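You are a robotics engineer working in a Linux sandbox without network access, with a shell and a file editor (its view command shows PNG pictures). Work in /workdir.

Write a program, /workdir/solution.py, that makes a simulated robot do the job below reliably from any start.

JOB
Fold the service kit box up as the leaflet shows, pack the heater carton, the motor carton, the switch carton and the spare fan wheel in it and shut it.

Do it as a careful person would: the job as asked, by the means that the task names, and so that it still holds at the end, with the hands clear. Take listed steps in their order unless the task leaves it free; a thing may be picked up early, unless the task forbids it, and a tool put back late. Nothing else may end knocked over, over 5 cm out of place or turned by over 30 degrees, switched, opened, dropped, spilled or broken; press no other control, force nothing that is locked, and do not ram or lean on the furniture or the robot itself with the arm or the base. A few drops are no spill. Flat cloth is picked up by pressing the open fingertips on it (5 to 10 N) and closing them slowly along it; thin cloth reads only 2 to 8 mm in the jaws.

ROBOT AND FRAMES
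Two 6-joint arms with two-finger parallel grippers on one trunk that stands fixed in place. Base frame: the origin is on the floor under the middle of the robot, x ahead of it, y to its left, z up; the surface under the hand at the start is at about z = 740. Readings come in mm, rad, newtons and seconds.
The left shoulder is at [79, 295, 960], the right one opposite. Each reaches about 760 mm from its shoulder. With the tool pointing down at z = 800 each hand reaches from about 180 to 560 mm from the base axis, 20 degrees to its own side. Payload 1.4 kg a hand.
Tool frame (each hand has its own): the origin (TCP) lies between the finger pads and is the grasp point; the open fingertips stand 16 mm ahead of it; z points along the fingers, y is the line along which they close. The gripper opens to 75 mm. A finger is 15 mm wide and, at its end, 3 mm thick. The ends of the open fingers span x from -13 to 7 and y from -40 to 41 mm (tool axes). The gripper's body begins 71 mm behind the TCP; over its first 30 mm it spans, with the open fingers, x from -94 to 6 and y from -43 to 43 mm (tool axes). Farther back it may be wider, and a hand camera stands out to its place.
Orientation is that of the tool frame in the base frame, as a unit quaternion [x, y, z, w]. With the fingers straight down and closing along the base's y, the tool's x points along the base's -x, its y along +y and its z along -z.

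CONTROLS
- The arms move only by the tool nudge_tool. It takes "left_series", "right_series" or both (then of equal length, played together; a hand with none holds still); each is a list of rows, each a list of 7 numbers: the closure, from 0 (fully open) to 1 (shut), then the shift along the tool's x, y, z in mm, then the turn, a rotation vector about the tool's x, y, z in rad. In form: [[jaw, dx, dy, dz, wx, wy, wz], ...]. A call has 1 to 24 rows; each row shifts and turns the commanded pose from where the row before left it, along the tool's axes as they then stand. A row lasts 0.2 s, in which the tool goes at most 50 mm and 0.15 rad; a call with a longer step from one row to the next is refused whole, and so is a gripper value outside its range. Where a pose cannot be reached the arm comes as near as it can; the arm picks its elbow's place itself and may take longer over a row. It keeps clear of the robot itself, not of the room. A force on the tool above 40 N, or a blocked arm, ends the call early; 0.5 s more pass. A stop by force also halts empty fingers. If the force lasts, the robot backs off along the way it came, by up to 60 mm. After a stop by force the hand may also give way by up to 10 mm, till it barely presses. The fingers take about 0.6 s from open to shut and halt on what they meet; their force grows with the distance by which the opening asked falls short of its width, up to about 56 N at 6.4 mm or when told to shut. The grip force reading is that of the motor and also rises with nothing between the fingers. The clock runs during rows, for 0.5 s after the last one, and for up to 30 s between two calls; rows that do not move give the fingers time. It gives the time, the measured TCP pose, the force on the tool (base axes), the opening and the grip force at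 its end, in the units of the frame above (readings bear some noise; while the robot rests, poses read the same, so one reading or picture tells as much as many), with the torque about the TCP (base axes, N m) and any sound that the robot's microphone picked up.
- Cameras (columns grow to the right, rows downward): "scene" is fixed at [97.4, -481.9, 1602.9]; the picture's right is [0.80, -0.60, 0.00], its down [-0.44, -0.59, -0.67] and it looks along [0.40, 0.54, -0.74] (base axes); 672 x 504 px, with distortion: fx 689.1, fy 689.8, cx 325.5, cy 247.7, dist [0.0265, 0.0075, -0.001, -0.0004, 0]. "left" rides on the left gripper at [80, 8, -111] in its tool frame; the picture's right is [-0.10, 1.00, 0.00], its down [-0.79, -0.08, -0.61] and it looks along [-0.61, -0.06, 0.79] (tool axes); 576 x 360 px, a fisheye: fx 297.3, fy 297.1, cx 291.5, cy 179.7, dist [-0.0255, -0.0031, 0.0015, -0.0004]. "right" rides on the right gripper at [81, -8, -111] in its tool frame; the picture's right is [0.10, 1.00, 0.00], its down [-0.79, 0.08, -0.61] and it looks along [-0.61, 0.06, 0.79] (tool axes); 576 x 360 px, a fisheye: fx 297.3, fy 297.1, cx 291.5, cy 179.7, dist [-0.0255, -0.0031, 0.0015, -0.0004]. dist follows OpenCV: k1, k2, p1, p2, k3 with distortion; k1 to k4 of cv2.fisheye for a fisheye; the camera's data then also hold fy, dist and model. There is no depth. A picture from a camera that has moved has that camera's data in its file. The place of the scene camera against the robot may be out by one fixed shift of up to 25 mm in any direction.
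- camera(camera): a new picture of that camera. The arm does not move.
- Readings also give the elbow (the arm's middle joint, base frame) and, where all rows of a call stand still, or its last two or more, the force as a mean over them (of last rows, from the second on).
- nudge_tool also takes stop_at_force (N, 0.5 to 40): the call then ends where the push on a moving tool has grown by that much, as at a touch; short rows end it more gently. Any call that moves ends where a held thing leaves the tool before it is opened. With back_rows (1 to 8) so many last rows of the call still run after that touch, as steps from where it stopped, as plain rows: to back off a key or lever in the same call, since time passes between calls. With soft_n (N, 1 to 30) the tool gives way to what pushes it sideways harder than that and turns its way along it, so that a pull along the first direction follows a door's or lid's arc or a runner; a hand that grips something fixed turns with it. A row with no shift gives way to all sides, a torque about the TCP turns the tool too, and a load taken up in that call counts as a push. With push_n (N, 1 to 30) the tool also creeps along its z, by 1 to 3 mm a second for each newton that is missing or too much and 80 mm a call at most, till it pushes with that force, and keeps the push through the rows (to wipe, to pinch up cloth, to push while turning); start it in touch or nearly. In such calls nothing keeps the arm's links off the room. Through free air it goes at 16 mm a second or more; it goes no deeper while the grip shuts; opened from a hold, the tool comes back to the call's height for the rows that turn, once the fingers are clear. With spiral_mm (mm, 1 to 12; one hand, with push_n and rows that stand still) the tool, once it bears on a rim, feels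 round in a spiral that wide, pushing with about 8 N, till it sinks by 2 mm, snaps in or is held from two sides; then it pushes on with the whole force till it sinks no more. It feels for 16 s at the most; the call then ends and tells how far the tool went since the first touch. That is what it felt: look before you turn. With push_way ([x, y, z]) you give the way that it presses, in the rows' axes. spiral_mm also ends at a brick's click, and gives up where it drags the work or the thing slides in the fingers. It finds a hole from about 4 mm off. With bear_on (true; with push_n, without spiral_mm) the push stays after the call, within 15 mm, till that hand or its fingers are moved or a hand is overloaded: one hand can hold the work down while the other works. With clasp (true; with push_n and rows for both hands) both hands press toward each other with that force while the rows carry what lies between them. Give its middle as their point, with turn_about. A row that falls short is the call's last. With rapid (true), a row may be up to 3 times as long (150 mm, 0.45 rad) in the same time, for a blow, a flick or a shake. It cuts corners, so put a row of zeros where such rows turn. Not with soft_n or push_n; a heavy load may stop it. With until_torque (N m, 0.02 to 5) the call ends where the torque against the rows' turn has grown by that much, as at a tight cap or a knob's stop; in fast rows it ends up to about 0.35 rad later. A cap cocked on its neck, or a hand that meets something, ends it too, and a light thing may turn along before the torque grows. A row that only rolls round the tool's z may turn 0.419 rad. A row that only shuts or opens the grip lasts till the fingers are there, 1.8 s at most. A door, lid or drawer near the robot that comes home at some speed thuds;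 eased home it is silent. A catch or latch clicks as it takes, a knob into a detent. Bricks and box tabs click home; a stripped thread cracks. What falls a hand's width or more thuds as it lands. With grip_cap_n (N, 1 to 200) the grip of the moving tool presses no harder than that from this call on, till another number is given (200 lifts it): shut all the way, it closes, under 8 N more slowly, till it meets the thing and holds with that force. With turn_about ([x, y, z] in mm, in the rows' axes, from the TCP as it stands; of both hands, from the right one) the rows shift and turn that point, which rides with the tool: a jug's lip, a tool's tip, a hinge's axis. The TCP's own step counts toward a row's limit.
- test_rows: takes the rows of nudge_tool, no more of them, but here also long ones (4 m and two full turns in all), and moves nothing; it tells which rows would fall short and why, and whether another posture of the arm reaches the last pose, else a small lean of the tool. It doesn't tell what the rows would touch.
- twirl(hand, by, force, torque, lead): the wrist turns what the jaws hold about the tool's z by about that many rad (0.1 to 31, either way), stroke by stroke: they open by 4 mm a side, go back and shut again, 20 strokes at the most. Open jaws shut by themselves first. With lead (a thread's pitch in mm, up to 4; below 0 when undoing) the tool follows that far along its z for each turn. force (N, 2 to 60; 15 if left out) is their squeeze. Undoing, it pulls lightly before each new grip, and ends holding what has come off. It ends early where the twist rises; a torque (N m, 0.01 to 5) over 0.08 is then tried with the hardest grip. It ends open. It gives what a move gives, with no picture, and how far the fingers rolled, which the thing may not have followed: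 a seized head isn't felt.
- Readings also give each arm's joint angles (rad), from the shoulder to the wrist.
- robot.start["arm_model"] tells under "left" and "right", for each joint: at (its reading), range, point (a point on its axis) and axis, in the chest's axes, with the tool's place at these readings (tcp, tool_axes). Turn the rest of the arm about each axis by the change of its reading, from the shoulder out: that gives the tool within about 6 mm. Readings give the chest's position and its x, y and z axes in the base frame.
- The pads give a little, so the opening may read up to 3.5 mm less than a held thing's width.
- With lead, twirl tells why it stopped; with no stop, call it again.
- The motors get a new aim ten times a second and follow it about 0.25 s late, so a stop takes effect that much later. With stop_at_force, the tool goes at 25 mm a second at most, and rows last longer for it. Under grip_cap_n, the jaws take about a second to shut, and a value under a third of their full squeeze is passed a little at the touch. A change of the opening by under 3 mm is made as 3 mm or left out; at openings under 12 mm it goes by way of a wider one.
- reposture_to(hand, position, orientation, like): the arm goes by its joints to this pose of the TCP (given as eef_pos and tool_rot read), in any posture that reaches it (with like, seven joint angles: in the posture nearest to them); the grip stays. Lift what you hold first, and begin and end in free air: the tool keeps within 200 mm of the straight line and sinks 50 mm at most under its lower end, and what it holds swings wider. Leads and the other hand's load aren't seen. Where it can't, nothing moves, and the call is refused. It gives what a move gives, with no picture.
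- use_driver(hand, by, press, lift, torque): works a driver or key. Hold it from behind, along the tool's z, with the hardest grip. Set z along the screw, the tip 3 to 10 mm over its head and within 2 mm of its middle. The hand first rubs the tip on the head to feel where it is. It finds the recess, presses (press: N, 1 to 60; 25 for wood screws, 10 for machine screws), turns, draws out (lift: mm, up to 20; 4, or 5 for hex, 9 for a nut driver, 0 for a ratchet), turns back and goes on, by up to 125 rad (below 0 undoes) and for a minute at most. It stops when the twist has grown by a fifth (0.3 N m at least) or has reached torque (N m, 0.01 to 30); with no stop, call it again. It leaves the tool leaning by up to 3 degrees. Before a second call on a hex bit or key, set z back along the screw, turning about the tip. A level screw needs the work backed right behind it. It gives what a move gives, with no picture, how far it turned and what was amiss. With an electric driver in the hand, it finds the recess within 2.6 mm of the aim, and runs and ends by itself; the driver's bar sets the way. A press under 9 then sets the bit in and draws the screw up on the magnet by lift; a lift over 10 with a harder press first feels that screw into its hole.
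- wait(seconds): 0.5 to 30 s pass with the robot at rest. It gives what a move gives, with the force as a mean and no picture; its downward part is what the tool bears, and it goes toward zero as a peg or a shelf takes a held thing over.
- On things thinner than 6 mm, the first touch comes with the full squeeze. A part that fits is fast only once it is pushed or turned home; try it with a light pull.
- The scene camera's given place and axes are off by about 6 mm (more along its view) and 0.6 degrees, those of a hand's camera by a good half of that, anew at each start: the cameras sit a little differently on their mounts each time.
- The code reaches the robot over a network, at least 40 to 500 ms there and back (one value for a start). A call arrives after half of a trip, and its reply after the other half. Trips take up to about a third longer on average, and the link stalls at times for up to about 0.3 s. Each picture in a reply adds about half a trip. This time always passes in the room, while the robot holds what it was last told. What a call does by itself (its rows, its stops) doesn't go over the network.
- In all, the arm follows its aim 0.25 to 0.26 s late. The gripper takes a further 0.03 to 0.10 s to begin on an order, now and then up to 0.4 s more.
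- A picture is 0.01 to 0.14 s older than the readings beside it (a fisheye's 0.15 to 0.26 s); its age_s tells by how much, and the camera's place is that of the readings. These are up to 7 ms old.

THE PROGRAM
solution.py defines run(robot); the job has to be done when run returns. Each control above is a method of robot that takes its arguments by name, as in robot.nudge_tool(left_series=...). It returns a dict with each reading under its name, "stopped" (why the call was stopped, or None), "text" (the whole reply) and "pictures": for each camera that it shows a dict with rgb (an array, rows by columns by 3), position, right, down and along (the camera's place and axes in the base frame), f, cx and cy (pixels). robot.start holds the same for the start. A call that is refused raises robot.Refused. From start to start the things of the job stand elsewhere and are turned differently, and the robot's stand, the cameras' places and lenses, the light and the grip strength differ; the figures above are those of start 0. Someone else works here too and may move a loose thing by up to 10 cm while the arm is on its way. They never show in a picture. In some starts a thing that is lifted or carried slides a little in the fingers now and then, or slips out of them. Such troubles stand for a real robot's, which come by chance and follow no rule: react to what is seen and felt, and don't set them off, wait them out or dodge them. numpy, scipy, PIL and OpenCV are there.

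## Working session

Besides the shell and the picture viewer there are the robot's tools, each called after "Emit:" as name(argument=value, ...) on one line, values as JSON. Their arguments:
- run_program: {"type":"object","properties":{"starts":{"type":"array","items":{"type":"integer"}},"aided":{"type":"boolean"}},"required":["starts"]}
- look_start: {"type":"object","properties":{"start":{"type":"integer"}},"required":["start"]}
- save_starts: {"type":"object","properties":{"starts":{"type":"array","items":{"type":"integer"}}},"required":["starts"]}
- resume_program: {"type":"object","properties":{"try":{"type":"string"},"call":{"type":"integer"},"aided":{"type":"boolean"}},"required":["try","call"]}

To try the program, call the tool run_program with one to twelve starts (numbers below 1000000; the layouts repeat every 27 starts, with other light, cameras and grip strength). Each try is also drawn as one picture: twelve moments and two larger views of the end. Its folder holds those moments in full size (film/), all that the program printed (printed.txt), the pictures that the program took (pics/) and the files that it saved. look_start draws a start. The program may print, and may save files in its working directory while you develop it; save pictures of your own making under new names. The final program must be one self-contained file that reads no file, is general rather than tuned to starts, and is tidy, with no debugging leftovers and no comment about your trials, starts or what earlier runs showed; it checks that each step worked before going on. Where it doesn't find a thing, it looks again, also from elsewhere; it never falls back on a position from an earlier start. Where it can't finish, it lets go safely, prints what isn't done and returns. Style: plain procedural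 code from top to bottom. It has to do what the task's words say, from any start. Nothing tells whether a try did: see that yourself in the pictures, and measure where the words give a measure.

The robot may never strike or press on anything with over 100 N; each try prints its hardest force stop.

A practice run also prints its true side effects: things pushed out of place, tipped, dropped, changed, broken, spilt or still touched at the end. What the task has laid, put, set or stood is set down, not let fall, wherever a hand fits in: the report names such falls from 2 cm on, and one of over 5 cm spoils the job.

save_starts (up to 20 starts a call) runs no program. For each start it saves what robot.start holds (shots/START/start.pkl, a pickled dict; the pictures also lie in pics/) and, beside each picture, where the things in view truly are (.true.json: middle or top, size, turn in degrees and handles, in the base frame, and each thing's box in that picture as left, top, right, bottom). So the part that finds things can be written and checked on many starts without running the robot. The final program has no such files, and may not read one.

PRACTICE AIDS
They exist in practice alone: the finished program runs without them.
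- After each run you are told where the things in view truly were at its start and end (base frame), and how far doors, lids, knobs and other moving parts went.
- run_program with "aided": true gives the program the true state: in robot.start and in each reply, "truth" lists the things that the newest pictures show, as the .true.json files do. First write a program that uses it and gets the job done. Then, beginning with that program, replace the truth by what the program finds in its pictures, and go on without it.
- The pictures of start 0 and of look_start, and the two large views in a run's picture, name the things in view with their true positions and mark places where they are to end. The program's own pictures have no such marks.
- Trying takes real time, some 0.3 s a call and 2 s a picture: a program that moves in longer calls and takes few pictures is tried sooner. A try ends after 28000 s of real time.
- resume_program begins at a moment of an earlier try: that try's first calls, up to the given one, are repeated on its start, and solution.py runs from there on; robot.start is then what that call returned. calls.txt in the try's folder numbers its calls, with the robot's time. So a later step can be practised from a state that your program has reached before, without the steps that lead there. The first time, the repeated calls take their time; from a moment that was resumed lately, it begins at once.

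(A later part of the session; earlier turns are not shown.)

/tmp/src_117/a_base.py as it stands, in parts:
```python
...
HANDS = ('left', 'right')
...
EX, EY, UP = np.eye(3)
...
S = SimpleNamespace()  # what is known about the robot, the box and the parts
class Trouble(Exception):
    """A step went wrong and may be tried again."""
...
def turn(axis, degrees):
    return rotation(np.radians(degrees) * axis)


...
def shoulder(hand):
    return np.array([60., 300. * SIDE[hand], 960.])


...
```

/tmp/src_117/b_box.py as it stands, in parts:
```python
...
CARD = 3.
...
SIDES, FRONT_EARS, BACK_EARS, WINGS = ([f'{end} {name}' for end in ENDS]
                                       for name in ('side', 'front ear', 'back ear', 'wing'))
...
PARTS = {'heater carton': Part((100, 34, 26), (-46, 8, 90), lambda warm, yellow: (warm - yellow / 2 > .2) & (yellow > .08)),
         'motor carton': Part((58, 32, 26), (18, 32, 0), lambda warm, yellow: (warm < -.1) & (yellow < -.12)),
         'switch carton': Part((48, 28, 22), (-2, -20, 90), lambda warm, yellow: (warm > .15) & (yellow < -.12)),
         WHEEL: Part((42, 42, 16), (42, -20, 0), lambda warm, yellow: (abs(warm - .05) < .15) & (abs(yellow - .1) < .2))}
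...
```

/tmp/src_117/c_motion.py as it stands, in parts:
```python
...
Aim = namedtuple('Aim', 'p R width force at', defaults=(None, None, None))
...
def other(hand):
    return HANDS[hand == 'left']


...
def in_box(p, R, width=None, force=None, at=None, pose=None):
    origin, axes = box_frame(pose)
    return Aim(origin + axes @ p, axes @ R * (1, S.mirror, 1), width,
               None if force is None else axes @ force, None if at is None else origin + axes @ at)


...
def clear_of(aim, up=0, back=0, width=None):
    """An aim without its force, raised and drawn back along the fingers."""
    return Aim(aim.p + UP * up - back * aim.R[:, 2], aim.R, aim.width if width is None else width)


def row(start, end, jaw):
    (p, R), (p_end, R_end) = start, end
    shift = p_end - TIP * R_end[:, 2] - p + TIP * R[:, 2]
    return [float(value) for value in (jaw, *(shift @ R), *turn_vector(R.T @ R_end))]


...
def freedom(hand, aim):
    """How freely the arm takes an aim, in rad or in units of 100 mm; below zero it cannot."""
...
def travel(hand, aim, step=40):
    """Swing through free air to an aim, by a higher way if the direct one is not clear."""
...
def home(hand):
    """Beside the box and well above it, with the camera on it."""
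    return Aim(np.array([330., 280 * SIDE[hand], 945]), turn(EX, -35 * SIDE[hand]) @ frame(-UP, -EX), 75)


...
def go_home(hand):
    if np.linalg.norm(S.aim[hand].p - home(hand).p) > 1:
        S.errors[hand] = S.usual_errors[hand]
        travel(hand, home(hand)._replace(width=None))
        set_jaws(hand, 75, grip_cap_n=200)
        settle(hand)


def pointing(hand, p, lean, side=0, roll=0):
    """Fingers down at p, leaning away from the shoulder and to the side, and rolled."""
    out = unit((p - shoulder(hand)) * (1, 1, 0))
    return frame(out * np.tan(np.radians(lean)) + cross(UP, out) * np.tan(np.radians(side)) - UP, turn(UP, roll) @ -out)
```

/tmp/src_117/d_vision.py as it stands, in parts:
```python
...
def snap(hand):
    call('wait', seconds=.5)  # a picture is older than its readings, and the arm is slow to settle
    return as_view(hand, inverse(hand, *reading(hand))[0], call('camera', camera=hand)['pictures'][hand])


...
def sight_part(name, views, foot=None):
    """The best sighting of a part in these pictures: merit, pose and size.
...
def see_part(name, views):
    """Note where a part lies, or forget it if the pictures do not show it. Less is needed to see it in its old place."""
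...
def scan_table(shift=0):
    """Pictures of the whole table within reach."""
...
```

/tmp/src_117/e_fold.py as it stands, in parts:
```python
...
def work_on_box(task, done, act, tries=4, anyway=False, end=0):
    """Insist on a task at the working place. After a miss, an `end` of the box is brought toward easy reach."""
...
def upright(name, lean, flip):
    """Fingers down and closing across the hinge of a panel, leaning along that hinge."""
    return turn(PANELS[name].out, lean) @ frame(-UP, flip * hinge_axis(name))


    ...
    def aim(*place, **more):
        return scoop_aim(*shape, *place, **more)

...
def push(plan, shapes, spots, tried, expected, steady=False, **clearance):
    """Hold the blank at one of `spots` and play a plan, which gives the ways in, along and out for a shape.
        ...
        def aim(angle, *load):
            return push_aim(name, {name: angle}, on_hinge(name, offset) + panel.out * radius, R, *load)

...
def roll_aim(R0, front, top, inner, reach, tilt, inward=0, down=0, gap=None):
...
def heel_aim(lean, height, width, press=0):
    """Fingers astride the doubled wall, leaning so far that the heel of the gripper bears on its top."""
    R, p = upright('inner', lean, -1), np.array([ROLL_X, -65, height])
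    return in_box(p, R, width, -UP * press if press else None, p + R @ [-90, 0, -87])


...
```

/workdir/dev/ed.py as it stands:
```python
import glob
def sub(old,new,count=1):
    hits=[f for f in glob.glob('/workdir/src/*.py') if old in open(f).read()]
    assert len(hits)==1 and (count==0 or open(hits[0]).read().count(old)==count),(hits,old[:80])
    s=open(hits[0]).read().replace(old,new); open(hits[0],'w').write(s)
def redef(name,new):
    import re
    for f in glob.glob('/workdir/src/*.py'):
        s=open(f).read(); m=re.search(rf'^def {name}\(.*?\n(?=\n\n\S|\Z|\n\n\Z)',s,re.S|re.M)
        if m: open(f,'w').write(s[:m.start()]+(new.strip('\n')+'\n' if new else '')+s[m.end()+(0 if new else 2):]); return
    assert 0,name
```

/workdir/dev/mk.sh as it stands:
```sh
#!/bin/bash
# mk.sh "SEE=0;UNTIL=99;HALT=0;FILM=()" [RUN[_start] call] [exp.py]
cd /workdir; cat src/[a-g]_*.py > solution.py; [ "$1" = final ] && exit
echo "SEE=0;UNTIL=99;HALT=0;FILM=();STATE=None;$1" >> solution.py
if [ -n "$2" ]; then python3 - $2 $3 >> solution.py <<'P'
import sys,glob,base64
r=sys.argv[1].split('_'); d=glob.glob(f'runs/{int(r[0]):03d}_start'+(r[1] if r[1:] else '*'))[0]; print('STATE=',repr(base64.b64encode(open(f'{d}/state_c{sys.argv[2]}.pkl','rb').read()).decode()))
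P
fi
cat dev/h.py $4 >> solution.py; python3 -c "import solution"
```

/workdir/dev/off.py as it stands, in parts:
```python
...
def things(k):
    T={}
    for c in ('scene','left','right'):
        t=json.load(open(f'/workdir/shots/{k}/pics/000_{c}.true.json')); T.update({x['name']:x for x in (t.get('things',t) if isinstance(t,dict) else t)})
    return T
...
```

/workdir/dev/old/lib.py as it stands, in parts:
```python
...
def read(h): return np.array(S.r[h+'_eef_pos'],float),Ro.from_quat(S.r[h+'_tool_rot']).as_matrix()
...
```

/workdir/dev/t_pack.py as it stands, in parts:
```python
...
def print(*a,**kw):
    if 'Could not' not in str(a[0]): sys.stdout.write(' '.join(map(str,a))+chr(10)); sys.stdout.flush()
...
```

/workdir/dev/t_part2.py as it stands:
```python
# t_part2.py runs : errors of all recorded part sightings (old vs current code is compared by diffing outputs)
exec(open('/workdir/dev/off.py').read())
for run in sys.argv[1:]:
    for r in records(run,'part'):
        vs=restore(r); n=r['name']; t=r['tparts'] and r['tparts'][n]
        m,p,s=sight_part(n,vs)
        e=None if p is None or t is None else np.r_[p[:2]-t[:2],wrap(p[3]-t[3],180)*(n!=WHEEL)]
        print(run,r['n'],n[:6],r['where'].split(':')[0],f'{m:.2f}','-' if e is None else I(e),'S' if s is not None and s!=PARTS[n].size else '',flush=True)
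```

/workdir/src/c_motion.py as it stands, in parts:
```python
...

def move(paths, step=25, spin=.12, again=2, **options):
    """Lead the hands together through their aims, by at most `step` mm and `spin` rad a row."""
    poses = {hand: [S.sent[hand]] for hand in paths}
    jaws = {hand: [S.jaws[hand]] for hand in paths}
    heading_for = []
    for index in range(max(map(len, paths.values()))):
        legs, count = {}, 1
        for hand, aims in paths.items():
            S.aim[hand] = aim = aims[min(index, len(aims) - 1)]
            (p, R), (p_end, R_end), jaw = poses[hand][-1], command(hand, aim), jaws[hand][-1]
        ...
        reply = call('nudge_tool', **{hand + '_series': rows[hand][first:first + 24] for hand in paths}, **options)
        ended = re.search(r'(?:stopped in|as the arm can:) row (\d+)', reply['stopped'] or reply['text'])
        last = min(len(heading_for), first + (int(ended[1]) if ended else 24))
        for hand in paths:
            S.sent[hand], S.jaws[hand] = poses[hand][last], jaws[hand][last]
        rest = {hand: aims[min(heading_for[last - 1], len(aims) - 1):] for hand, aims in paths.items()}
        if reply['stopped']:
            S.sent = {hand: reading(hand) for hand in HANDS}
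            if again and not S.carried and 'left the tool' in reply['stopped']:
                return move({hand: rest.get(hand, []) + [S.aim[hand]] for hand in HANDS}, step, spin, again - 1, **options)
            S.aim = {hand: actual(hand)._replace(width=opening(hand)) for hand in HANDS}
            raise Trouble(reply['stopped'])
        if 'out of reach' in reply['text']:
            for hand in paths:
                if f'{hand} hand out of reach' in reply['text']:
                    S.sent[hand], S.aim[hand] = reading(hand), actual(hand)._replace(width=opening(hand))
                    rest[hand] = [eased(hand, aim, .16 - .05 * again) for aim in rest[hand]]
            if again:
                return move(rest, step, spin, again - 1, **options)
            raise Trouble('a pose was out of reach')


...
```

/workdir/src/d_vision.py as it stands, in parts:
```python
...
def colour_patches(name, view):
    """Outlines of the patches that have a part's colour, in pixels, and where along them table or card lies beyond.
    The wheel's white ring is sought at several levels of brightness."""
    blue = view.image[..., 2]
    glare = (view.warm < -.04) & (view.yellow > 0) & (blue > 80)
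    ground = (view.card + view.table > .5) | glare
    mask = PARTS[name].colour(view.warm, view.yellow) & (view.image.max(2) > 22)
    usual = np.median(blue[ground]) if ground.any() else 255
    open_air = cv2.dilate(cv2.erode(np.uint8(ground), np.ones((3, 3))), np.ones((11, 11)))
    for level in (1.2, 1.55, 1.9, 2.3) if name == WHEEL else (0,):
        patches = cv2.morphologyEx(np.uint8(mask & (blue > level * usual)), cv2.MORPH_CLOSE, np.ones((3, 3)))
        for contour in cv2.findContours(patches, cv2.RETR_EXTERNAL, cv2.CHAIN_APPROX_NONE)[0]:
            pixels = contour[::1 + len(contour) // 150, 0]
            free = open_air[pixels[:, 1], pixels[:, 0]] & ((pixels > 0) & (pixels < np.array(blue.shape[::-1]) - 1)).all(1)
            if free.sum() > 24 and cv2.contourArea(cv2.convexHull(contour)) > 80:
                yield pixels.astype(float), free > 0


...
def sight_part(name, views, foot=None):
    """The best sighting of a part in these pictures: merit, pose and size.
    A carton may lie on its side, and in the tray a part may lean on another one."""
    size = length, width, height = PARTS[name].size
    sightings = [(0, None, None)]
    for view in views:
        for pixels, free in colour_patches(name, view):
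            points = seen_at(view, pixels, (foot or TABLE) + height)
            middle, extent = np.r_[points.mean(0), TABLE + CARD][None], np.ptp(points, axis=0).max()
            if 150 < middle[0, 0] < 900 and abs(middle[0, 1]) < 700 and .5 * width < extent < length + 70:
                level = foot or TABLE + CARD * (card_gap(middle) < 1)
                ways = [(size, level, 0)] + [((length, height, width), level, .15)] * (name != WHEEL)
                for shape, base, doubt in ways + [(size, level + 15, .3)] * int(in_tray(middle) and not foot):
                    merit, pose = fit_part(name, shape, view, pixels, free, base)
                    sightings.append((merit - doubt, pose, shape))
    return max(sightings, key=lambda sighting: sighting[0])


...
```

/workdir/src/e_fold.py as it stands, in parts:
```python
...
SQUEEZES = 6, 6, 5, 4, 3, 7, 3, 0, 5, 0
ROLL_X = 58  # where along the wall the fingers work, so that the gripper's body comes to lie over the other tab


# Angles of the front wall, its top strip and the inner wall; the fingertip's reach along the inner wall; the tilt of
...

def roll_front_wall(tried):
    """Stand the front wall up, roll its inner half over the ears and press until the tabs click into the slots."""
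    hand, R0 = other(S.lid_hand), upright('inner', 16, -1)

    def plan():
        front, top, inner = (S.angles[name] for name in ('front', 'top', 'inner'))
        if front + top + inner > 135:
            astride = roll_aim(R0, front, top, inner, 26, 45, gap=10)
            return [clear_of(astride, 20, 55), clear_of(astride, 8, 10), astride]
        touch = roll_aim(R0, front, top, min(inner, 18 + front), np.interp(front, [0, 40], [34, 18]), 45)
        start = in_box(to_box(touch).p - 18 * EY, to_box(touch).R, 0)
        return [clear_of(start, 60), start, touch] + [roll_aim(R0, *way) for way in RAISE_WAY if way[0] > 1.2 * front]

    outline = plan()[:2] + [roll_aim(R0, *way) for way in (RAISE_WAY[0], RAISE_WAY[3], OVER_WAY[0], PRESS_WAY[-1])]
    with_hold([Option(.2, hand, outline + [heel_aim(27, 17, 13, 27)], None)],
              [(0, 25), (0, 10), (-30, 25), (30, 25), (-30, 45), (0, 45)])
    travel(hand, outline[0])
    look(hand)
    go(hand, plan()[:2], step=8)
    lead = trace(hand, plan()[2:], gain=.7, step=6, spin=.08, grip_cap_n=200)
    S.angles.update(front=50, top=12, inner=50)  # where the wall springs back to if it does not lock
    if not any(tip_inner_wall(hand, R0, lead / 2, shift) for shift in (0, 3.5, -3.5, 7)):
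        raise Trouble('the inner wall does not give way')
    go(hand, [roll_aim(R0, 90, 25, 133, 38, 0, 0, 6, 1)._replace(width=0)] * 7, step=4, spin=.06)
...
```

```bash
cd /workdir && for r in runs/116_start10 runs/116_start5 runs/117_start17 runs/117_start13; do echo $r; awk '/lock the front wall try 0/,/step 6/' $r/log.txt | grep -E 'roll_front_wall:15(8[4-9]|9[0-9])' | sed 's/roll_front_wall://; s/<fold_front_wall//; s/; the commanded.*//; s/(.* hand): the held thing//; s/ r:.* o0 g[0-9]* |/ |/' | cut -c1-120 | head -12; done; grep -h 'left the tool' runs/11[4-7]_start*/log.txt | grep -v TROUBLE | awk '{print $2}' | sed 's/:[0-9]*//' | sort | uniq -c
```

```text
runs/116_start10
#526 1585 r:50,-62,22 e-8,-1,-1 F-1,0,5 o8 g41 | top=57 inner=122 NS=88 FS=88
#527 1589 r:52,-61,24 e-6,4,2 F2,-1,2 o13 g2 | top=51 inner=120
#528 1592 r:53,-61,21 e-5,4,4 F1,-1,15 o13 g1 | top=54
#529 1592 r:54,-63,17 e-4,2,0 F0,0,26 o13 g2 | top=71 inner=102
#530 1596 r:54,-64,17 e-4,1,0 F1,-1,27 o9 g20 | top=73 inner=107
#531 1596 r:54,-64,15 e-4,1,-2 F1,0,26 o13 g0 | top=87 inner=94 >> heard: click, click
#532 1596 r:54,-64,15 e-4,1,-2 F0,0,26 o10 g8 | NS=89 FS=89
#533 1596 r:54,-64,15 e-4,1,-2 F-1,0,27 o13 g0 | 
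runs/116_start5
#538 1585 l:49,-63,10 e-9,-3,-13 F-4,3,0 o8 g47 | top=57 inner=122 NS=88 FS=88
#539 1589 l:52,-62,20 e-6,3,-2 F4,-1,0 o12 g7 | top=52
#540 1592 l:53,-63,19 e-5,2,2 F0,1,16 o11 g5 | top=55 inner=120
#541 1592 l:55,-64,16 e-3,1,-1 F2,-1,26 o11 g3 | top=70 inner=107
#542 1596 l:55,-65,16 e-3,0,-1 F2,0,27 o9 g39 | top=73
#543 1596 l:55,-65,15 e-3,0,-2 F0,1,25 o13 g0 | top=85 inner=95 >> heard: click, click
#544 1596 l:55,-65,15 e-3,0,-2 F0,1,27 o9 g33 | top=86
#545 1596 l:55,-66,15 e-3,-1,-2 F1,0,26 o13 g0 | top=89 inner=92 NS=89 FS=89
runs/117_start17
#519 1586 r:57,-61,32 e-1,-1,10 F-4,0,11 o10 g48 | top=46 inner=125 NS=87 FS=87
#520 1590 r:58,-61,30 e0,4,8 F1,0,3 o14 g8 | top=42 inner=123
#521 1593 r:60,-60,24 e2,5,7 F0,-1,15 o13 g4 | top=47
#522 1593 r:60,-59,28 e2,6,11 F-1,0,0 o13 g4 | inner=121 STOP stopped in row 6  left the tool
#523 1593 l:-1,43,7 e-1,-2,1 F1,0,0 o0 g44 r:59,-59,28 e1,6,11 F0,1,1 o13 g4 |  STOP stopped in row 4  left the tool
#524 1593 l:2,45,1 e2,0,-5 F0,1,18 o0 g43 r:59,-59,19 e1,6,2 F2,-1,23 o13 g3 | top=62 inner=110
#525 1593 l:2,45,1 e2,0,-6 F0,0,19 o0 g43 r:60,-60,17 e2,5,0 F2,-1,26 o13 g2 | top=71 inner=102
#526 1597 r:60,-62,17 e2,3,0 F1,0,27 o10 g33 | inner=108
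#527 1597 r:59,-63,17 e1,2,0 F2,0,26 o13 g0 | 
#528 1597 r:59,-62,17 e1,3,0 F-2,2,26 o9 g31 | inner=110
#529 1597 r:60,-62,15 e2,3,-2 F-1,0,25 o13 g0 | top=86 inner=94 NS=89 FS=89 >> heard: click, click
#530 1597 r:59,-62,15 e1,3,-2 F3,0,25 o10 g9 | top=88
runs/117_start13
#482 1586 l:58,-64,29 e0,-4,6 F-5,1,8 o8 g41 | top=54 inner=124 NS=87 NFE=90 FS=87
#483 1590 l:58,-64,30 e0,1,8 F2,-1,2 o12 g4 | top=50 inner=121
#484 1593 l:60,-63,25 e2,2,8 F0,0,17 o12 g4 | top=53
#485 1593 l:61,-65,21 e3,0,4 F0,-1,27 o12 g4 | top=70 inner=105 FFE=90
#486 1597 l:61,-66,21 e3,-1,4 F0,-1,29 o9 g29 | inner=109
#487 1597 l:61,-67,21 e3,-2,4 F1,-1,29 o13 g0 | 
#488 1597 l:61,-67,21 e3,-2,4 F-2,1,28 o9 g34 | top=72
#489 1597 l:61,-67,18 e3,-2,1 F1,0,26 o13 g0 | top=88 inner=92 NS=89 FS=89 >> heard: click, click
#490 1597 l:61,-67,18 e3,-2,1 F-1,0,27 o9 g11 | 
#491 1597 l:61,-67,18 e3,-2,1 F1,-1,28 o13 g0 | inner=90
      2 carry<pack
      3 ratchet<raise_lid_panel
     14 ratchet<raise_side
      5 roll_front_wall<fold_front_wall
      5 tip_inner_wall<roll_front_wall
      1 travel<carry
```

```bash
cd /workdir && python3 - <<'E'
exec(open('/workdir/dev/off.py').read())
for n in PARTS:
    P=np.array([things(k)[n]['centre'][:2] for k in range(27)]); print(n,P.min(0),P.max(0), 'reach',np.sort([round(np.linalg.norm(p-shoulder(HANDS[int(p[1]<0)])[:2])) for p in P])[[0,1,2,-4,-3,-2,-1]])
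L=[things(k).get('leaflet') for k in range(27)]
print([(l['centre'][:2],round(l['yaw'])) for l in L if l], [l['size'] for l in L if l][0])
E
(OMP_NUM_THREADS=1 python3 dev/t_part2.py 117_15 116_4 116_11 117_17 114_6 114_9 > /tmp/p_old.txt) ; python3 - <<'E'
exec(open('/workdir/dev/ed.py').read())
sub('''    ground = (view.card + view.table > .5) | glare
''','''    blue_table = (abs(view.warm + .12) < .1) & (abs(view.yellow + .15) < .09) & (blue > 70) & (name == 'switch carton')
    ground = (view.card + view.table > .5) | glare | blue_table
''')
E
OMP_NUM_THREADS=1 python3 dev/t_part2.py 117_15 116_4 116_11 117_17 114_6 114_9 > /tmp/p_new.txt; diff /tmp/p_old.txt /tmp/p_new.txt | grep '^[<>]' | sort -k2,3 -s | head -70
```

```text
heater carton [287.  70.] [696. 539.] reach [231 292 301 584 597 637 676]
motor carton [245. -88.] [761. 480.] reach [188 259 292 650 674 688 717]
switch carton [ 260. -570.] [654. -43.] reach [234 252 267 553 555 566 640]
spare fan wheel [ 292. -410.] [657. 131.] reach [242 254 265 569 586 597 608]
< 117_15 101 switch find_part 0.56 2,1,4 
> 117_15 101 switch find_part 0.84 2,1,3 
< 117_15 1012 switch find_part 0.00 - 
> 117_15 1012 switch find_part 0.34 -1,-1,1 
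< 117_15 1034 switch find_part 0.00 - 
> 117_15 1034 switch find_part 0.52 6,0,2 
< 117_15 1052 switch find_part 0.00 - 
> 117_15 1052 switch find_part 0.66 3,4,1 
< 117_15 1070 switch find_part 0.00 - 
> 117_15 1070 switch find_part 0.35 6,-4,-2 
< 117_15 1092 switch find_part 0.00 - 
> 117_15 1092 switch find_part 0.51 7,0,1 
< 117_15 1110 switch find_part 0.00 - 
> 117_15 1110 switch find_part 0.63 3,4,1 
< 117_15 1128 switch find_part 0.00 - 
> 117_15 1128 switch find_part 0.34 5,-3,1 
< 117_15 1150 switch find_part 0.00 - 
> 117_15 1150 switch find_part 0.52 7,1,2 
< 117_15 1168 switch find_part 0.00 - 
> 117_15 1168 switch find_part 0.63 3,3,1 
< 117_15 1186 switch find_part 0.00 - 
> 117_15 1186 switch find_part 0.34 -2,2,-1 
< 117_15 1208 switch find_part 0.00 - 
> 117_15 1208 switch find_part 0.50 9,1,1 
< 117_15 1226 switch find_part 0.00 - 
> 117_15 1226 switch find_part 0.63 4,4,1 
< 117_15 1244 switch find_part 0.00 - 
> 117_15 1244 switch find_part 0.40 5,-5,0 
< 117_15 1266 switch find_part 0.00 - 
> 117_15 1266 switch find_part 0.54 8,-1,0 
< 117_15 1284 switch find_part 0.00 - 
> 117_15 1284 switch find_part 0.60 3,3,1 
< 117_15 1302 switch find_part 0.00 - 
> 117_15 1302 switch find_part 0.36 -1,1,0 
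< 117_15 1324 switch find_part 0.00 - 
> 117_15 1324 switch find_part 0.49 7,0,0 
< 117_15 1342 switch find_part 0.00 - 
> 117_15 1342 switch find_part 0.62 3,2,2 
< 117_15 1360 switch find_part 0.00 - 
> 117_15 1360 switch find_part 0.37 6,3,-6 
< 117_15 1382 switch find_part 0.00 - 
> 117_15 1382 switch find_part 0.50 7,1,1 
< 117_15 1400 switch find_part 0.00 - 
> 117_15 1400 switch find_part 0.62 3,3,1 
< 117_15 1418 switch find_part 0.00 - 
> 117_15 1418 switch find_part 0.36 8,1,-1 
< 117_15 1440 switch find_part 0.00 - 
> 117_15 1440 switch find_part 0.52 7,1,1 
< 117_15 1458 switch find_part 0.00 - 
> 117_15 1458 switch find_part 0.63 3,3,1 
< 117_15 1476 switch find_part 0.00 - 
> 117_15 1476 switch find_part 0.36 6,2,0 
< 117_15 55 switch survey 0.34 4,-7,4 
> 117_15 55 switch survey 0.68 4,-6,1 
< 117_15 83 switch find_part 0.34 3,-6,1 
> 117_15 83 switch find_part 0.70 3,-5,-2 
< 117_15 831 switch take_up 0.67 -1,-1,2 
> 117_15 831 switch take_up 0.88 -1,-1,1 
< 117_15 834 switch take_up 0.00 - 
> 117_15 834 switch take_up 0.52 -6,3,3 
< 117_15 860 switch find_part 0.00 - 
> 117_15 860 switch find_part 0.49 8,1,3 
< 117_15 878 switch find_part 0.00 - 
> 117_15 878 switch find_part 0.65 3,4,2 
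< 117_15 896 switch find_part 0.00 - 
> 117_15 896 switch find_part 0.32 5,-4,1 
< 117_15 918 switch find_part 0.00 - 
> 117_15 918 switch find_part 0.50 7,1,1 
< 117_15 936 switch find_part 0.00 - 
> 117_15 936 switch find_part 0.63 2,3,2 Traceback (most recent call last):
  File "<stdin>", line 5, in <module>
IndexError: list index out of range
```

```bash
cd /workdir && sed -n '/^def crease_back_wall/,$p' src/e_fold.py; sed -n '/^def upright/,/^def /p;/^def push_aim/,/^def /p;/^def with_hold/,/^def finish/p' src/e_fold.py; cat dev/ed.py
```

```text
def crease_back_wall(tried):
    """Fold the back wall by tipping the tray up onto it and down again, with the table holding the lid."""
    shapes = [(offset, upright('inner', lean, flip), abs(lean) / 500)
              for offset in (0, -45, 45) for lean in range(-32, 33, 8) for flip in (1, -1)]
    candidates = [(S.lid_hand, [clear_of(tip_aim(offset, R0, 0, 36), back=60), tip_aim(offset, R0, 0, 36),
                                tip_aim(offset, R0, 45, 9, 8), tip_aim(offset, R0, 88, 9, 8)],
                   penalty + abs(offset) / 1000, (offset, R0)) for offset, R0, penalty in shapes]
    _, hand, aims, grip = choose(ranked(candidates, ['front', 'top', 'inner'] + FRONT_EARS, gap=6), tried)
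    travel(hand, aims[0])
    look(hand)
    go(hand, [tip_aim(*grip, 0, 36)], step=12)
    set_jaws(hand, 0, 6, grip_cap_n=22)
    if not 5 < opening(hand) < 16:
        raise Trouble('the front wall is not between the fingers')
    go(hand, [tip_aim(*grip, angle, 0, min(8, angle / 4)) for angle in (*range(11, 89, 11), 88)], step=12, spin=.09)
    go(hand, [tip_aim(*grip, angle, 0, 3) for angle in (*range(77, -1, -11), 0)], step=12, spin=.09)
    go(hand, [tip_aim(*grip, 0, width) for width in (0, 20, 36)] + [clear_of(tip_aim(*grip, 0, 36), back=60)], step=12)
    S.angles['back'] = 35
    finish(hand, ['back'])


def flatten_lid(tried):
    """Press the lid down onto the table again, where its wings and its flap can be pinched up."""
    def plan(R):
        def aim(back, press=0, lift=0):
            axes, shift = folded(bent({'back': back, 'lid': 0}))['lid']
            return in_box(shift + axes @ [0, 140, CARD + lift], R, 0, -axes[:, 2] * press if press else None)

        start = S.angles['back']
        arc = [aim(start * k, press) for k, press in ((.7, 2), (.4, 4), (.1, 6), (0, 14))]
        return [clear_of(aim(start, 0, 15), 70), aim(start, 0, 15)], arc, [aim(0), clear_of(aim(0), 80)]

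    shapes = [(hand, (R,), penalty) for hand, R, penalty in push_shapes(np.array([0, 140, 0]), UP, 0)
              if hand == S.lid_hand]
    push(plan, shapes, TRAY_SPOTS, tried, {'back': 10}, ignore=('lid', 'back'), gap=8)


def with_hold(options, spots, skip=0):
    """Choose one of the options, and press the blank down with the other hand where it is not in the way."""
    lying = [name for name, (R, _) in folded(S.angles).items() if R[2, 2] > cos(12)]
    shapes = list(itertools.product((10, 25, 40), (-40, -20, 0, 20, 40), (0, -55, 55, -105, 105)))
    holds, pairs = {}, []
    for hand in {other(work.hand) for work in options[:30]}:
        found = ranked(((hand, [hold_aim(hand, spot, shape, lift=75), hold_aim(hand, spot, shape, 20)],
                         (shape[0] + abs(shape[1])) / 900 + rank / 200, (spot, shape))
                        for rank, spot in enumerate(spots) for shape in shapes), lying, gap=8)
        holds[hand] = [(hold, swept(hold._replace(aims=hold.aims[1:]))) for hold in found]
    for work in options[:30]:
        balls, scored = swept(work), []
        for hold, held in holds[other(work.hand)]:
            gap = min(70, apart(balls, held))
            score = min(work.score, hold.score, (gap - 15) / 100) + .2 * (work.score + hold.score + gap / 300)
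            scored.append((score, hold, work))
        pairs += sorted(scored, key=lambda pair: -pair[0])[:1]
    pairs.sort(key=lambda pair: -pair[0])
    playable = list(itertools.islice((pair[1:] for pair in pairs[:15] if passable(*pair[1:])), skip + 1))
    if not playable:
        raise Trouble('the two arms do not get there together')
    hold, work = playable[-1]
    travel(hold.hand, hold.aims[0])
    go(hold.hand, [hold_aim(hold.hand, *hold.shape, lift=12)])
    go(hold.hand, [hold_aim(hold.hand, *hold.shape), hold.aims[1]], step=5)
    return work


def finish(hand, unsure=()):
def upright(name, lean, flip):
    """Fingers down and closing across the hinge of a panel, leaning along that hinge."""
    return turn(PANELS[name].out, lean) @ frame(-UP, flip * hinge_axis(name))


def on_hinge(name, offset):
def push_aim(name, angles, spot, R, push=0, gap=0, fingers=SHUT_FINGERS):
    """Shut fingers against the outer face of a panel, with their tips at the blank's point `spot`."""
    axes, shift = folded(bent(angles))[name]
    points = np.array([*spot[:2], 0]) + fingers @ R.T @ axes
    points = points[outside(points[:, :2], PANELS[name].outline) < .5]
    touch = points[points[:, 2].argmax()]
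    p = np.maximum(shift + axes @ [*spot[:2], -touch[2] - gap], (-np.inf, -np.inf, CARD))
    return in_box(p, R, 0, axes[:, 2] * push if push else None, shift + axes @ [*touch[:2], 0])


def one_finger(R, direction):
import glob
def sub(old,new,count=1):
    hits=[f for f in glob.glob('/workdir/src/*.py') if old in open(f).read()]
    assert len(hits)==1 and (count==0 or open(hits[0]).read().count(old)==count),(hits,old[:80])
    s=open(hits[0]).read().replace(old,new); open(hits[0],'w').write(s)
def redef(name,new):
    import re
    for f in glob.glob('/workdir/src/*.py'):
        s=open(f).read(); m=re.search(rf'^def {name}\(.*?\n(?=\n\n\S|\Z|\n\n\Z)',s,re.S|re.M)
        if m: open(f,'w').write(s[:m.start()]+(new.strip('\n')+'\n' if new else '')+s[m.end()+(0 if new else 2):]); return
    assert 0,name
```

```bash
cd /workdir && python3 - <<'E'
exec(open('/workdir/dev/ed.py').read())
sub("def move(paths, step=25, spin=.12, again=2, **options):\n    \"\"\"Lead the hands together through their aims, by at most `step` mm and `spin` rad a row.\"\"\"",
    "def move(paths, step=25, spin=.12, again=2, resumes=8, **options):\n    \"\"\"Lead the hands together through their aims, by at most `step` mm and `spin` rad a row.\n    It tilts aims that prove out of reach, and goes on after a stop that only card slipping off a finger has caused.\"\"\"")
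sub('''            if again and not S.carried and 'left the tool' in reply['stopped']:
                return move({hand: rest.get(hand, []) + [S.aim[hand]] for hand in HANDS}, step, spin, again - 1, **options)
''','''            if resumes and not S.carried and 'left the tool' in reply['stopped']:
                rest = {hand: rest.get(hand, []) + [S.aim[hand]] for hand in HANDS}
                return move(rest, step, spin, again, resumes - 1, **options)
''')
sub("return move(rest, step, spin, again - 1, **options)","return move(rest, step, spin, again - 1, resumes, **options)")
sub("    sightings = [(0, None, None)]","    sightings = [(-.3, None, None)]")
redef('find_part','''
def look_closely(point):
    """A picture of a place on the table, from as steeply above as the nearer arm gets."""
    hand = HANDS[int(point[1] < 0)]
    aims = (clear_of(Aim(point, pointing(hand, point, lean), 75), back=back)
            for lean in range(0, 61, 10) for back in (130, 180, 230))
    travel(hand, next((aim for aim in aims if aim.p[0] < 570 and freedom(hand, aim) > .1), home(hand)))
    view = snap(hand)
    go_home(hand)
    return view


def find_part(name):
    """Scan the table for a part, and take a close look at what may be that part."""
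    for shift in (0, 150, -130):
        views = scan_table(shift)
        glimpse = sight_part(name, views)[1]
        if see_part(name, views) or glimpse is not None and see_part(name, [look_closely(glimpse[:3])]):
            return
    raise Trouble(f'the {name} is nowhere to be seen')
''')
sub('''def roll_front_wall(tried):''','''def unroll_front_wall(tried):
    """Draw the front wall out flat again: once it has been rolled up in vain, it would jam on the ears."""
    def plan(R):
        way = [in_box([0, y, z], R, 0) for y, z in ((-30, 44), (-80, 44), (-100, 40), (-118, 32), (-138, 25), (-150, 14))]
        flat = in_box([0, -156, CARD], R, 0, -10 * UP)
        return [clear_of(way[0], 70), way[0]], way[1:] + [flat], [clear_of(flat), clear_of(flat, 80)]

    shapes = [(other(S.lid_hand), (turn(EX, tilt) @ upright('inner', lean, flip),), abs(lean) / 200 + tilt / 300)
              for tilt in (0, 15) for lean in (-20, -10, 0, 10, 20) for flip in (1, -1)]
    push(plan, shapes, ROLL_SPOTS, tried, {'front': 15, 'top': 5, 'inner': 25}, steady=True)


def roll_front_wall(tried):''')
sub('''        if front + top + inner > 135:
            astride = roll_aim(R0, front, top, inner, 26, 45, gap=10)
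            return [clear_of(astride, 20, 55), clear_of(astride, 8, 10), astride]
''','')
sub('''    outline = plan()[:2] + [roll_aim(R0, *way) for way in (RAISE''','''    work_on_box('draw the front wall out', lambda: sum(S.angles[name] for name in ('front', 'top', 'inner')) < 125,
                unroll_front_wall)
    outline = plan()[:2] + [roll_aim(R0, *way) for way in (RAISE''')
sub('''[heel_aim(27, 17, 13, 27)], None)],
              [(0, 25), (0, 10), (-30, 25), (30, 25), (-30, 45), (0, 45)])''','''[heel_aim(27, 17, 13, 27)], None)], ROLL_SPOTS)''')
sub('''over the other tab

''','''over the other tab
ROLL_SPOTS = [(0, 25), (0, 10), (-30, 25), (30, 25), (-30, 45), (0, 45)]
''')
E
cat > /tmp/e1.py <<'E'
def prepare(): S.creased={**dict.fromkeys(SIDES,68),**dict.fromkeys(BACK_EARS+FRONT_EARS,70)}
E
dev/mk.sh "SEE=2;HALT=0;UNTIL=6;FILM=()" 117_18 530 /tmp/e1.py
```

```text
(no output)
```

Emit:
resume_program(try="117_start18", call=530, aided=true)

```text
start 18: the program ran to its end; ended at 1314 s after 117 calls; force stops 0; side effects: none; picture: runs/118_start18/film.png
truly, at the start (base frame, mm): service kit box middle [337.0, 145.0, 741.0], turned 139.0 degrees; heater carton middle [315.0, 459.0, 753.0], turned -169.0 degrees; service kit box inside top [336.0, 143.0, 743.0], turned 139.0 degrees; motor carton middle [564.0, 453.0, 753.0], turned 35.0 degrees; switch carton middle [408.0, -160.0, 751.0], turned -38.0 degrees; spare fan wheel middle [532.0, -163.0, 748.0], turned 121.0 degrees; service kit box left lid wing middle [293.0, -61.0, 741.0], turned to 0.0 degrees (shut 90.0, open 0.0); service kit box lid middle [219.0, 6.0, 741.0], turned to -0.0 degrees (shut 90.0, open 0.0); service kit box left back ear middle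 [361.0, 2.0, 741.0], turned to 0.0 degrees (shut 90.0, open 0.0); service kit box back wall middle [276.0, 74.0, 741.0], turned to -0.0 degrees (shut 90.0, open 0.0); service kit box right front ear middle [315.0, 289.0, 741.0], turned to -0.0 degrees (shut 90.0, open 0.0); service kit box lid flap middle [164.0, -57.0, 741.0], turned to 0.0 degrees (shut 90.0, open 0.0); service kit box right side middle [253.0, 217.0, 741.0], turned to 0.0 degrees (shut 90.0, open 0.0); service kit box right lid wing middle [140.0, 70.0, 741.0], turned to 0.0 degrees (shut 90.0, open 0.0); service kit box left side middle [422.0, 72.0, 741.0], turned to -0.0 degrees (shut 90.0, open 0.0); service kit box front wall middle [398.0, 216.0, 741.0], turned to -0.0 degrees (shut 90.0, open 0.0)
truly, at the end (base frame, mm): service kit box middle [414.0, 45.0, 742.0], turned -174.0 degrees; heater carton middle [315.0, 459.0, 753.0], turned -169.0 degrees; service kit box inside top [415.0, 44.0, 743.0], turned -174.0 degrees; motor carton middle [564.0, 453.0, 753.0], turned 35.0 degrees; switch carton middle [491.0, -348.0, 751.0], turned -1.0 degrees; spare fan wheel middle [383.0, -351.0, 748.0], turned 120.0 degrees; service kit box lid flap middle [441.0, -219.0, 742.0], turned to 0.0 degrees (shut 90.0, open 0.0); service kit box right lid wing middle [333.0, -149.0, 742.0], turned to 0.2 degrees (shut 90.0, open 0.0); service kit box wall top middle [408.0, 111.0, 791.0], turned to 88.5 degrees (shut 90.0, open 0.0); service kit box front wall middle [407.0, 114.0, 766.0], turned to 89.4 degrees (shut 90.0, open 0.0); service kit box inner wall middle [408.0, 107.0, 767.0], turned to 90.6 degrees (shut 90.0, open 0.0); service kit box lid middle [433.0, -136.0, 742.0], turned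 to -0.0 degrees (shut 90.0, open 0.0); yellow banded nozzle middle [270.0, -500.0, 763.0], turned -90.0 degrees; blue banded nozzle middle [345.0, -540.0, 767.0], turned -90.0 degrees; service kit box right side middle [328.0, 37.0, 766.0], turned to 89.1 degrees (shut 90.0, open 0.0); service kit box right back ear middle [361.0, -22.0, 766.0], turned to 97.8 degrees (shut 90.0, open 0.0)
truly, parts that move: service kit box left lid wing turns from 90 (shut) to 0 (open) degrees: 0 at the start, 0 to 0.1 on the way, 0.1 at the end; service kit box lid turns from 90 (shut) to 0 (open) degrees: -0 at the start, -0.4 to 0.2 on the way, -0 at the end; service kit box left back ear turns from 90 (shut) to 0 (open) degrees: 0 at the start, -2.8 to 161.8 on the way, 92.2 at the end; service kit box back wall turns from 90 (shut) to 0 (open) degrees: -0 at the start, -2.1 to 3.6 on the way, 0 at the end; service kit box right front ear turns from 90 (shut) to 0 (open) degrees: -0 at the start, -0.9 to 154 on the way, 89.6 at the end; service kit box lid flap turns from 90 (shut) to 0 (open) degrees: 0 at the start, 0 to 0 on the way, 0 at the end; service kit box right side turns from 90 (shut) to 0 (open) degrees: 0 at the start, 0 to 123.7 on the way, 89.1 at the end; service kit box right lid wing turns from 90 (shut) to 0 (open) degrees: 0 at the start, 0 to 0.3 on the way, 0.2 at the end
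```

```bash
cd /workdir; grep -vE 'go_home|settle' runs/118_*/log.txt | cut -c1-170 | head -90
```

```text
##### step 5 fold the front wall (call 530) t=1072
=== lock the front wall try 0 (call 530, step 5)
=== draw the front wall out try 0 (call 530, step 5)
#532 travel:537<with_hold r:0,46,81 e0,1,2 F7,3,0 o0 g38 | front=52 top=24 inner=74 NS=79 NFE=83 NBE=83 FS=80 FFE=86 FBE=82
#533 with_hold:1240<with_hold r:-2,45,21 e-2,0,5 F2,2,2 o0 g38 | 
#534 with_hold:1241<with_hold r:4,50,-4 e4,5,-9 F-2,1,18 o0 g39 | 
   OPT push:1425<unroll_front_wall left 0.20  z17,25,-95 x98,-4,17 9 hold 0,45
#535 travel:537<push l:2,-30,115 e2,0,1 F3,-1,0 o0 g41 | 
   SEE#537 look:886<push 412,44,-83 top=42 inner=59 err [1.1, 0.2, 0.7] top=42/24 inner=59/74 FFE=91/86 BAD tip 0,0,0
#538 push:1429<unroll_front_wall l:0,-28,47 e0,2,3 F0,0,2 o0 g42 | 
#539 push:1432<unroll_front_wall l:2,-97,40 e2,3,0 F-2,2,0 o0 g41 | front=17 top=19 inner=58
#540 push:1432<unroll_front_wall l:-1,-135,25 e1,6,1 F3,1,1 o0 g42 | front=2 top=14 inner=41
#541 push:1432<unroll_front_wall l:-4,-155,0 e-3,6,-2 F3,1,10 o0 g42 | front=-0 top=7 inner=-8
#542 push:1433<unroll_front_wall l:-4,-155,0 e-7,7,-4 F-2,3,9 o0 g41 | 
#543 push:1434<unroll_front_wall l:2,-155,81 e2,1,-2 F2,0,-1 o0 g42 | front=13 top=16 inner=14
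#547 finish:1250<push r:4,47,76 e2,1,-3 F7,4,0 o0 g38 | 
   SEE#554 review:897<finish 410,44,-83 front=17 top=0 inner=24 FFE=87 err [-0.6, -0.1, 0.7] top=0/16 inner=24/14 BAD
#556 travel:537<with_hold r:-1,45,84 e-1,0,3 F1,2,2 o0 g37 | 
#557 with_hold:1240<with_hold r:-1,45,21 e-1,0,3 F0,0,2 o0 g37 | 
#558 with_hold:1241<with_hold r:8,51,-5 e8,6,-10 F0,0,15 o0 g36 | 
#559 with_hold:1241<with_hold r:9,51,-6 e9,6,-11 F2,1,17 o0 g37 | 
   OPT roll_front_wall:1605<fold_front_wall left 0.20  z28,68,-68 x96,-19,19 1 hold 0,45
#560 travel:537<roll_front_wall l:57,-168,89 e-1,-1,1 F0,0,1 o0 g42 | 
   SEE#562 look:886<roll_front_wall 411,44,-83  err [0.3, 1.1, 0.9] top=0/16 inner=24/14 BAD tip 0,0,-1
#563 roll_front_wall:1608<fold_front_wall l:57,-169,27 e-1,0,1 F1,0,0 o0 g42 | 
#564 roll_front_wall:1609<fold_front_wall l:58,-152,24 e0,-1,-1 F-1,-1,0 o0 g42 | 
#565 roll_front_wall:1609<fold_front_wall l:58,-114,53 e0,4,0 F0,-1,-1 o0 g42 | front=37 top=21 inner=27
#566 roll_front_wall:1609<fold_front_wall l:58,-95,64 e0,3,-5 F0,-2,-1 o0 g41 | front=50 top=24 inner=37
#567 roll_front_wall:1609<fold_front_wall l:56,-88,59 e-2,1,-5 F5,-1,3 o35 g0 | front=57 top=27 inner=46
#568 tip_inner_wall:1563<roll_front_wall l:57,-66,61 e-2,-3,-6 F-1,-3,-1 o42 g0 | front=76 top=25 inner=40 NFE=86
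#569 tip_inner_wall:1563<roll_front_wall l:57,-62,62 e-3,-2,-8 F-2,-2,-1 o42 g1 | front=81 inner=36 FFE=88
#570 tip_inner_wall:1563<roll_front_wall l:58,-57,60 e-2,-1,-8 F1,-2,-1 o45 g0 | front=82 top=27 inner=45 NFE=88
#571 tip_inner_wall:1563<roll_front_wall l:58,-57,60 e-3,0,-8 F0,-1,0 o45 g0 | 
#572 tip_inner_wall:1563<roll_front_wall l:58,-57,56 e-2,-1,-6 F2,-1,1 o42 g0 | top=30 inner=55
#573 tip_inner_wall:1563<roll_front_wall l:58,-56,56 e-3,-2,-5 F2,-2,2 o42 g0 | 
#574 tip_inner_wall:1565<roll_front_wall l:57,-53,48 e-3,0,-3 F1,0,6 o40 g2 | front=86 top=27 inner=72 NFE=92
#575 tip_inner_wall:1565<roll_front_wall l:56,-56,34 e-5,-2,-14 F2,0,6 o39 g1 | front=88 top=31 inner=92 NS=83 NFE=89 FS=83 FFE=89
#576 roll_front_wall:1613<fold_front_wall l:56,-60,31 e-2,1,9 F3,-4,9 o18 g48 | top=36 inner=114 NS=86 FS=86
#577 roll_front_wall:1617<fold_front_wall l:57,-62,33 e-1,3,11 F1,-1,3 o13 g3 | front=90 top=45 inner=121 NS=87 FS=87
#578 roll_front_wall:1620<fold_front_wall l:61,-62,25 e3,3,8 F1,-1,16 o13 g4 | top=48
#579 roll_front_wall:1620<fold_front_wall l:61,-62,28 e3,3,11 F-2,1,0 o13 g4 |  STOP stopped in row 4 (left hand): the held thing left the tool; the commanded pose is now
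#580 roll_front_wall:1620<fold_front_wall l:60,-62,20 e2,3,3 F0,1,21 o13 g3 r:8,51,-5 e7,6,-11 F-1,1,14 o0 g37 | top=63 inner=109
#581 roll_front_wall:1620<fold_front_wall l:61,-63,19 e3,2,2 F-1,1,28 o13 g2 r:8,51,-6 e7,6,-12 F1,1,18 o0 g37 | top=71 inner=102
#582 roll_front_wall:1624<fold_front_wall l:60,-66,18 e2,-1,1 F0,-1,29 o9 g33 | inner=109
#583 roll_front_wall:1624<fold_front_wall l:60,-66,16 e2,-1,-1 F2,0,28 o13 g0 | top=88 inner=92 NS=89 FS=89 >> heard: click, click
#584 roll_front_wall:1624<fold_front_wall l:60,-66,16 e2,-1,-1 F-2,2,27 o10 g10 | 
#585 roll_front_wall:1624<fold_front_wall l:60,-66,16 e2,-1,-1 F-1,0,27 o13 g0 | 
#586 roll_front_wall:1628<fold_front_wall l:54,-65,85 e0,0,-7 F-2,2,-1 o30 g0 | 
#590 finish:1250<roll_front_wall r:7,49,67 e6,4,-14 F-1,1,-3 o0 g37 | 
   SEE#597 review:897<finish 411,44,-83  err [-0.2, -0.7, 0.7] 
=== fold the near back ear try 0 (call 597, step 5)
#599 travel:537<with_hold l:1,0,81 e1,0,2 F-5,2,-1 o0 g37 | 
#600 with_hold:1240<with_hold l:-1,1,20 e-1,1,3 F2,-2,1 o0 g38 | 
#601 with_hold:1241<with_hold l:-4,-5,-2 e-4,-5,-7 F2,0,20 o0 g38 | 
   OPT push:1425<fold_ear right 0.21  z-16,-13,-98 x47,-88,4 89 hold 0,0
#602 travel:537<push r:47,88,99 e0,0,2 F1,1,1 o0 g42 | 
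   SEE#604 look:886<push 410,45,-83  err [-1.6, 1.0, 0.7]  tip 0,0,1
#605 push:1429<fold_ear r:47,87,25 e0,-1,4 F1,0,1 o0 g42 | 
#606 push:1432<fold_ear r:44,59,27 e0,-8,5 F1,1,0 o0 g41 | NBE=108
#607 push:1432<fold_ear r:54,41,24 e5,-5,3 F2,3,0 o0 g42 | NBE=140
#608 push:1432<fold_ear r:69,30,22 e11,-2,1 F-1,1,2 o0 g42 | NBE=172
#609 push:1432<fold_ear r:69,29,22 e3,3,1 F-5,0,2 o0 g42 | 
#610 push:1433<fold_ear r:69,29,22 e3,3,1 F-4,1,2 o0 g41 | 
#611 push:1434<fold_ear r:50,89,88 e2,2,-3 F-1,-1,-3 o0 g42 | NBE=98
#615 finish:1250<push l:1,0,75 e1,-2,-5 F1,1,-2 o0 g38 | 
   SEE#622 review:897<finish 411,45,-84 NS=90 NBE=96 err [-0.7, 0.4, 0.1] 
=== fold the far back ear try 0 (call 622, step 5)
#624 travel:537<with_hold l:0,-33,83 e0,2,2 F-2,2,2 o0 g41 | 
#625 with_hold:1240<with_hold l:0,-33,21 e0,2,3 F0,1,2 o0 g41 | 
#626 with_hold:1241<with_hold l:4,-38,2 e4,-3,-4 F2,-2,18 o0 g40 | 
   OPT push:1425<fold_ear right 0.04  z12,-23,-97 x27,-93,25 60 hold 0,-35
#627 travel:537<push r:-46,88,98 e1,0,2 F5,2,1 o0 g39 | 
   SEE#629 look:886<push 413,45,-83  err [0.9, 1.1, 0.6]  tip 0,0,1
#630 push:1429<fold_ear r:-48,86,26 e-1,-1,5 F-4,0,1 o0 g39 | 
#631 push:1432<fold_ear r:-46,59,27 e-2,-7,5 F4,2,0 o0 g40 | FBE=108
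#632 push:1432<fold_ear r:-57,40,27 e-9,-6,6 F8,4,0 o0 g39 | FBE=139
#633 push:1432<fold_ear r:-70,31,27 e-9,1,6 F6,3,1 o0 g39 | FBE=161
#634 push:1432<fold_ear r:-71,31,28 e-7,5,6 F-5,0,0 o0 g39 | 
#635 push:1433<fold_ear r:-71,31,27 e-7,5,6 F1,2,1 o0 g39 | 
#636 push:1434<fold_ear r:-45,87,87 e3,0,-5 F3,0,-2 o0 g39 | FBE=92
#640 finish:1250<push l:3,-36,78 e2,-2,-3 F0,0,-2 o0 g41 | 
   SEE#647 review:897<finish 412,44,-84 FS=90 FBE=90 err [-0.0, 0.1, 0.1] 
##### END 647 t=1313
```

```bash
cd /workdir && dev/mk.sh "SEE=2;HALT=0;UNTIL=99;FILM=()"; rm -rf /tmp/src_119; cp -r src /tmp/src_119
```

```text
(no output)
```

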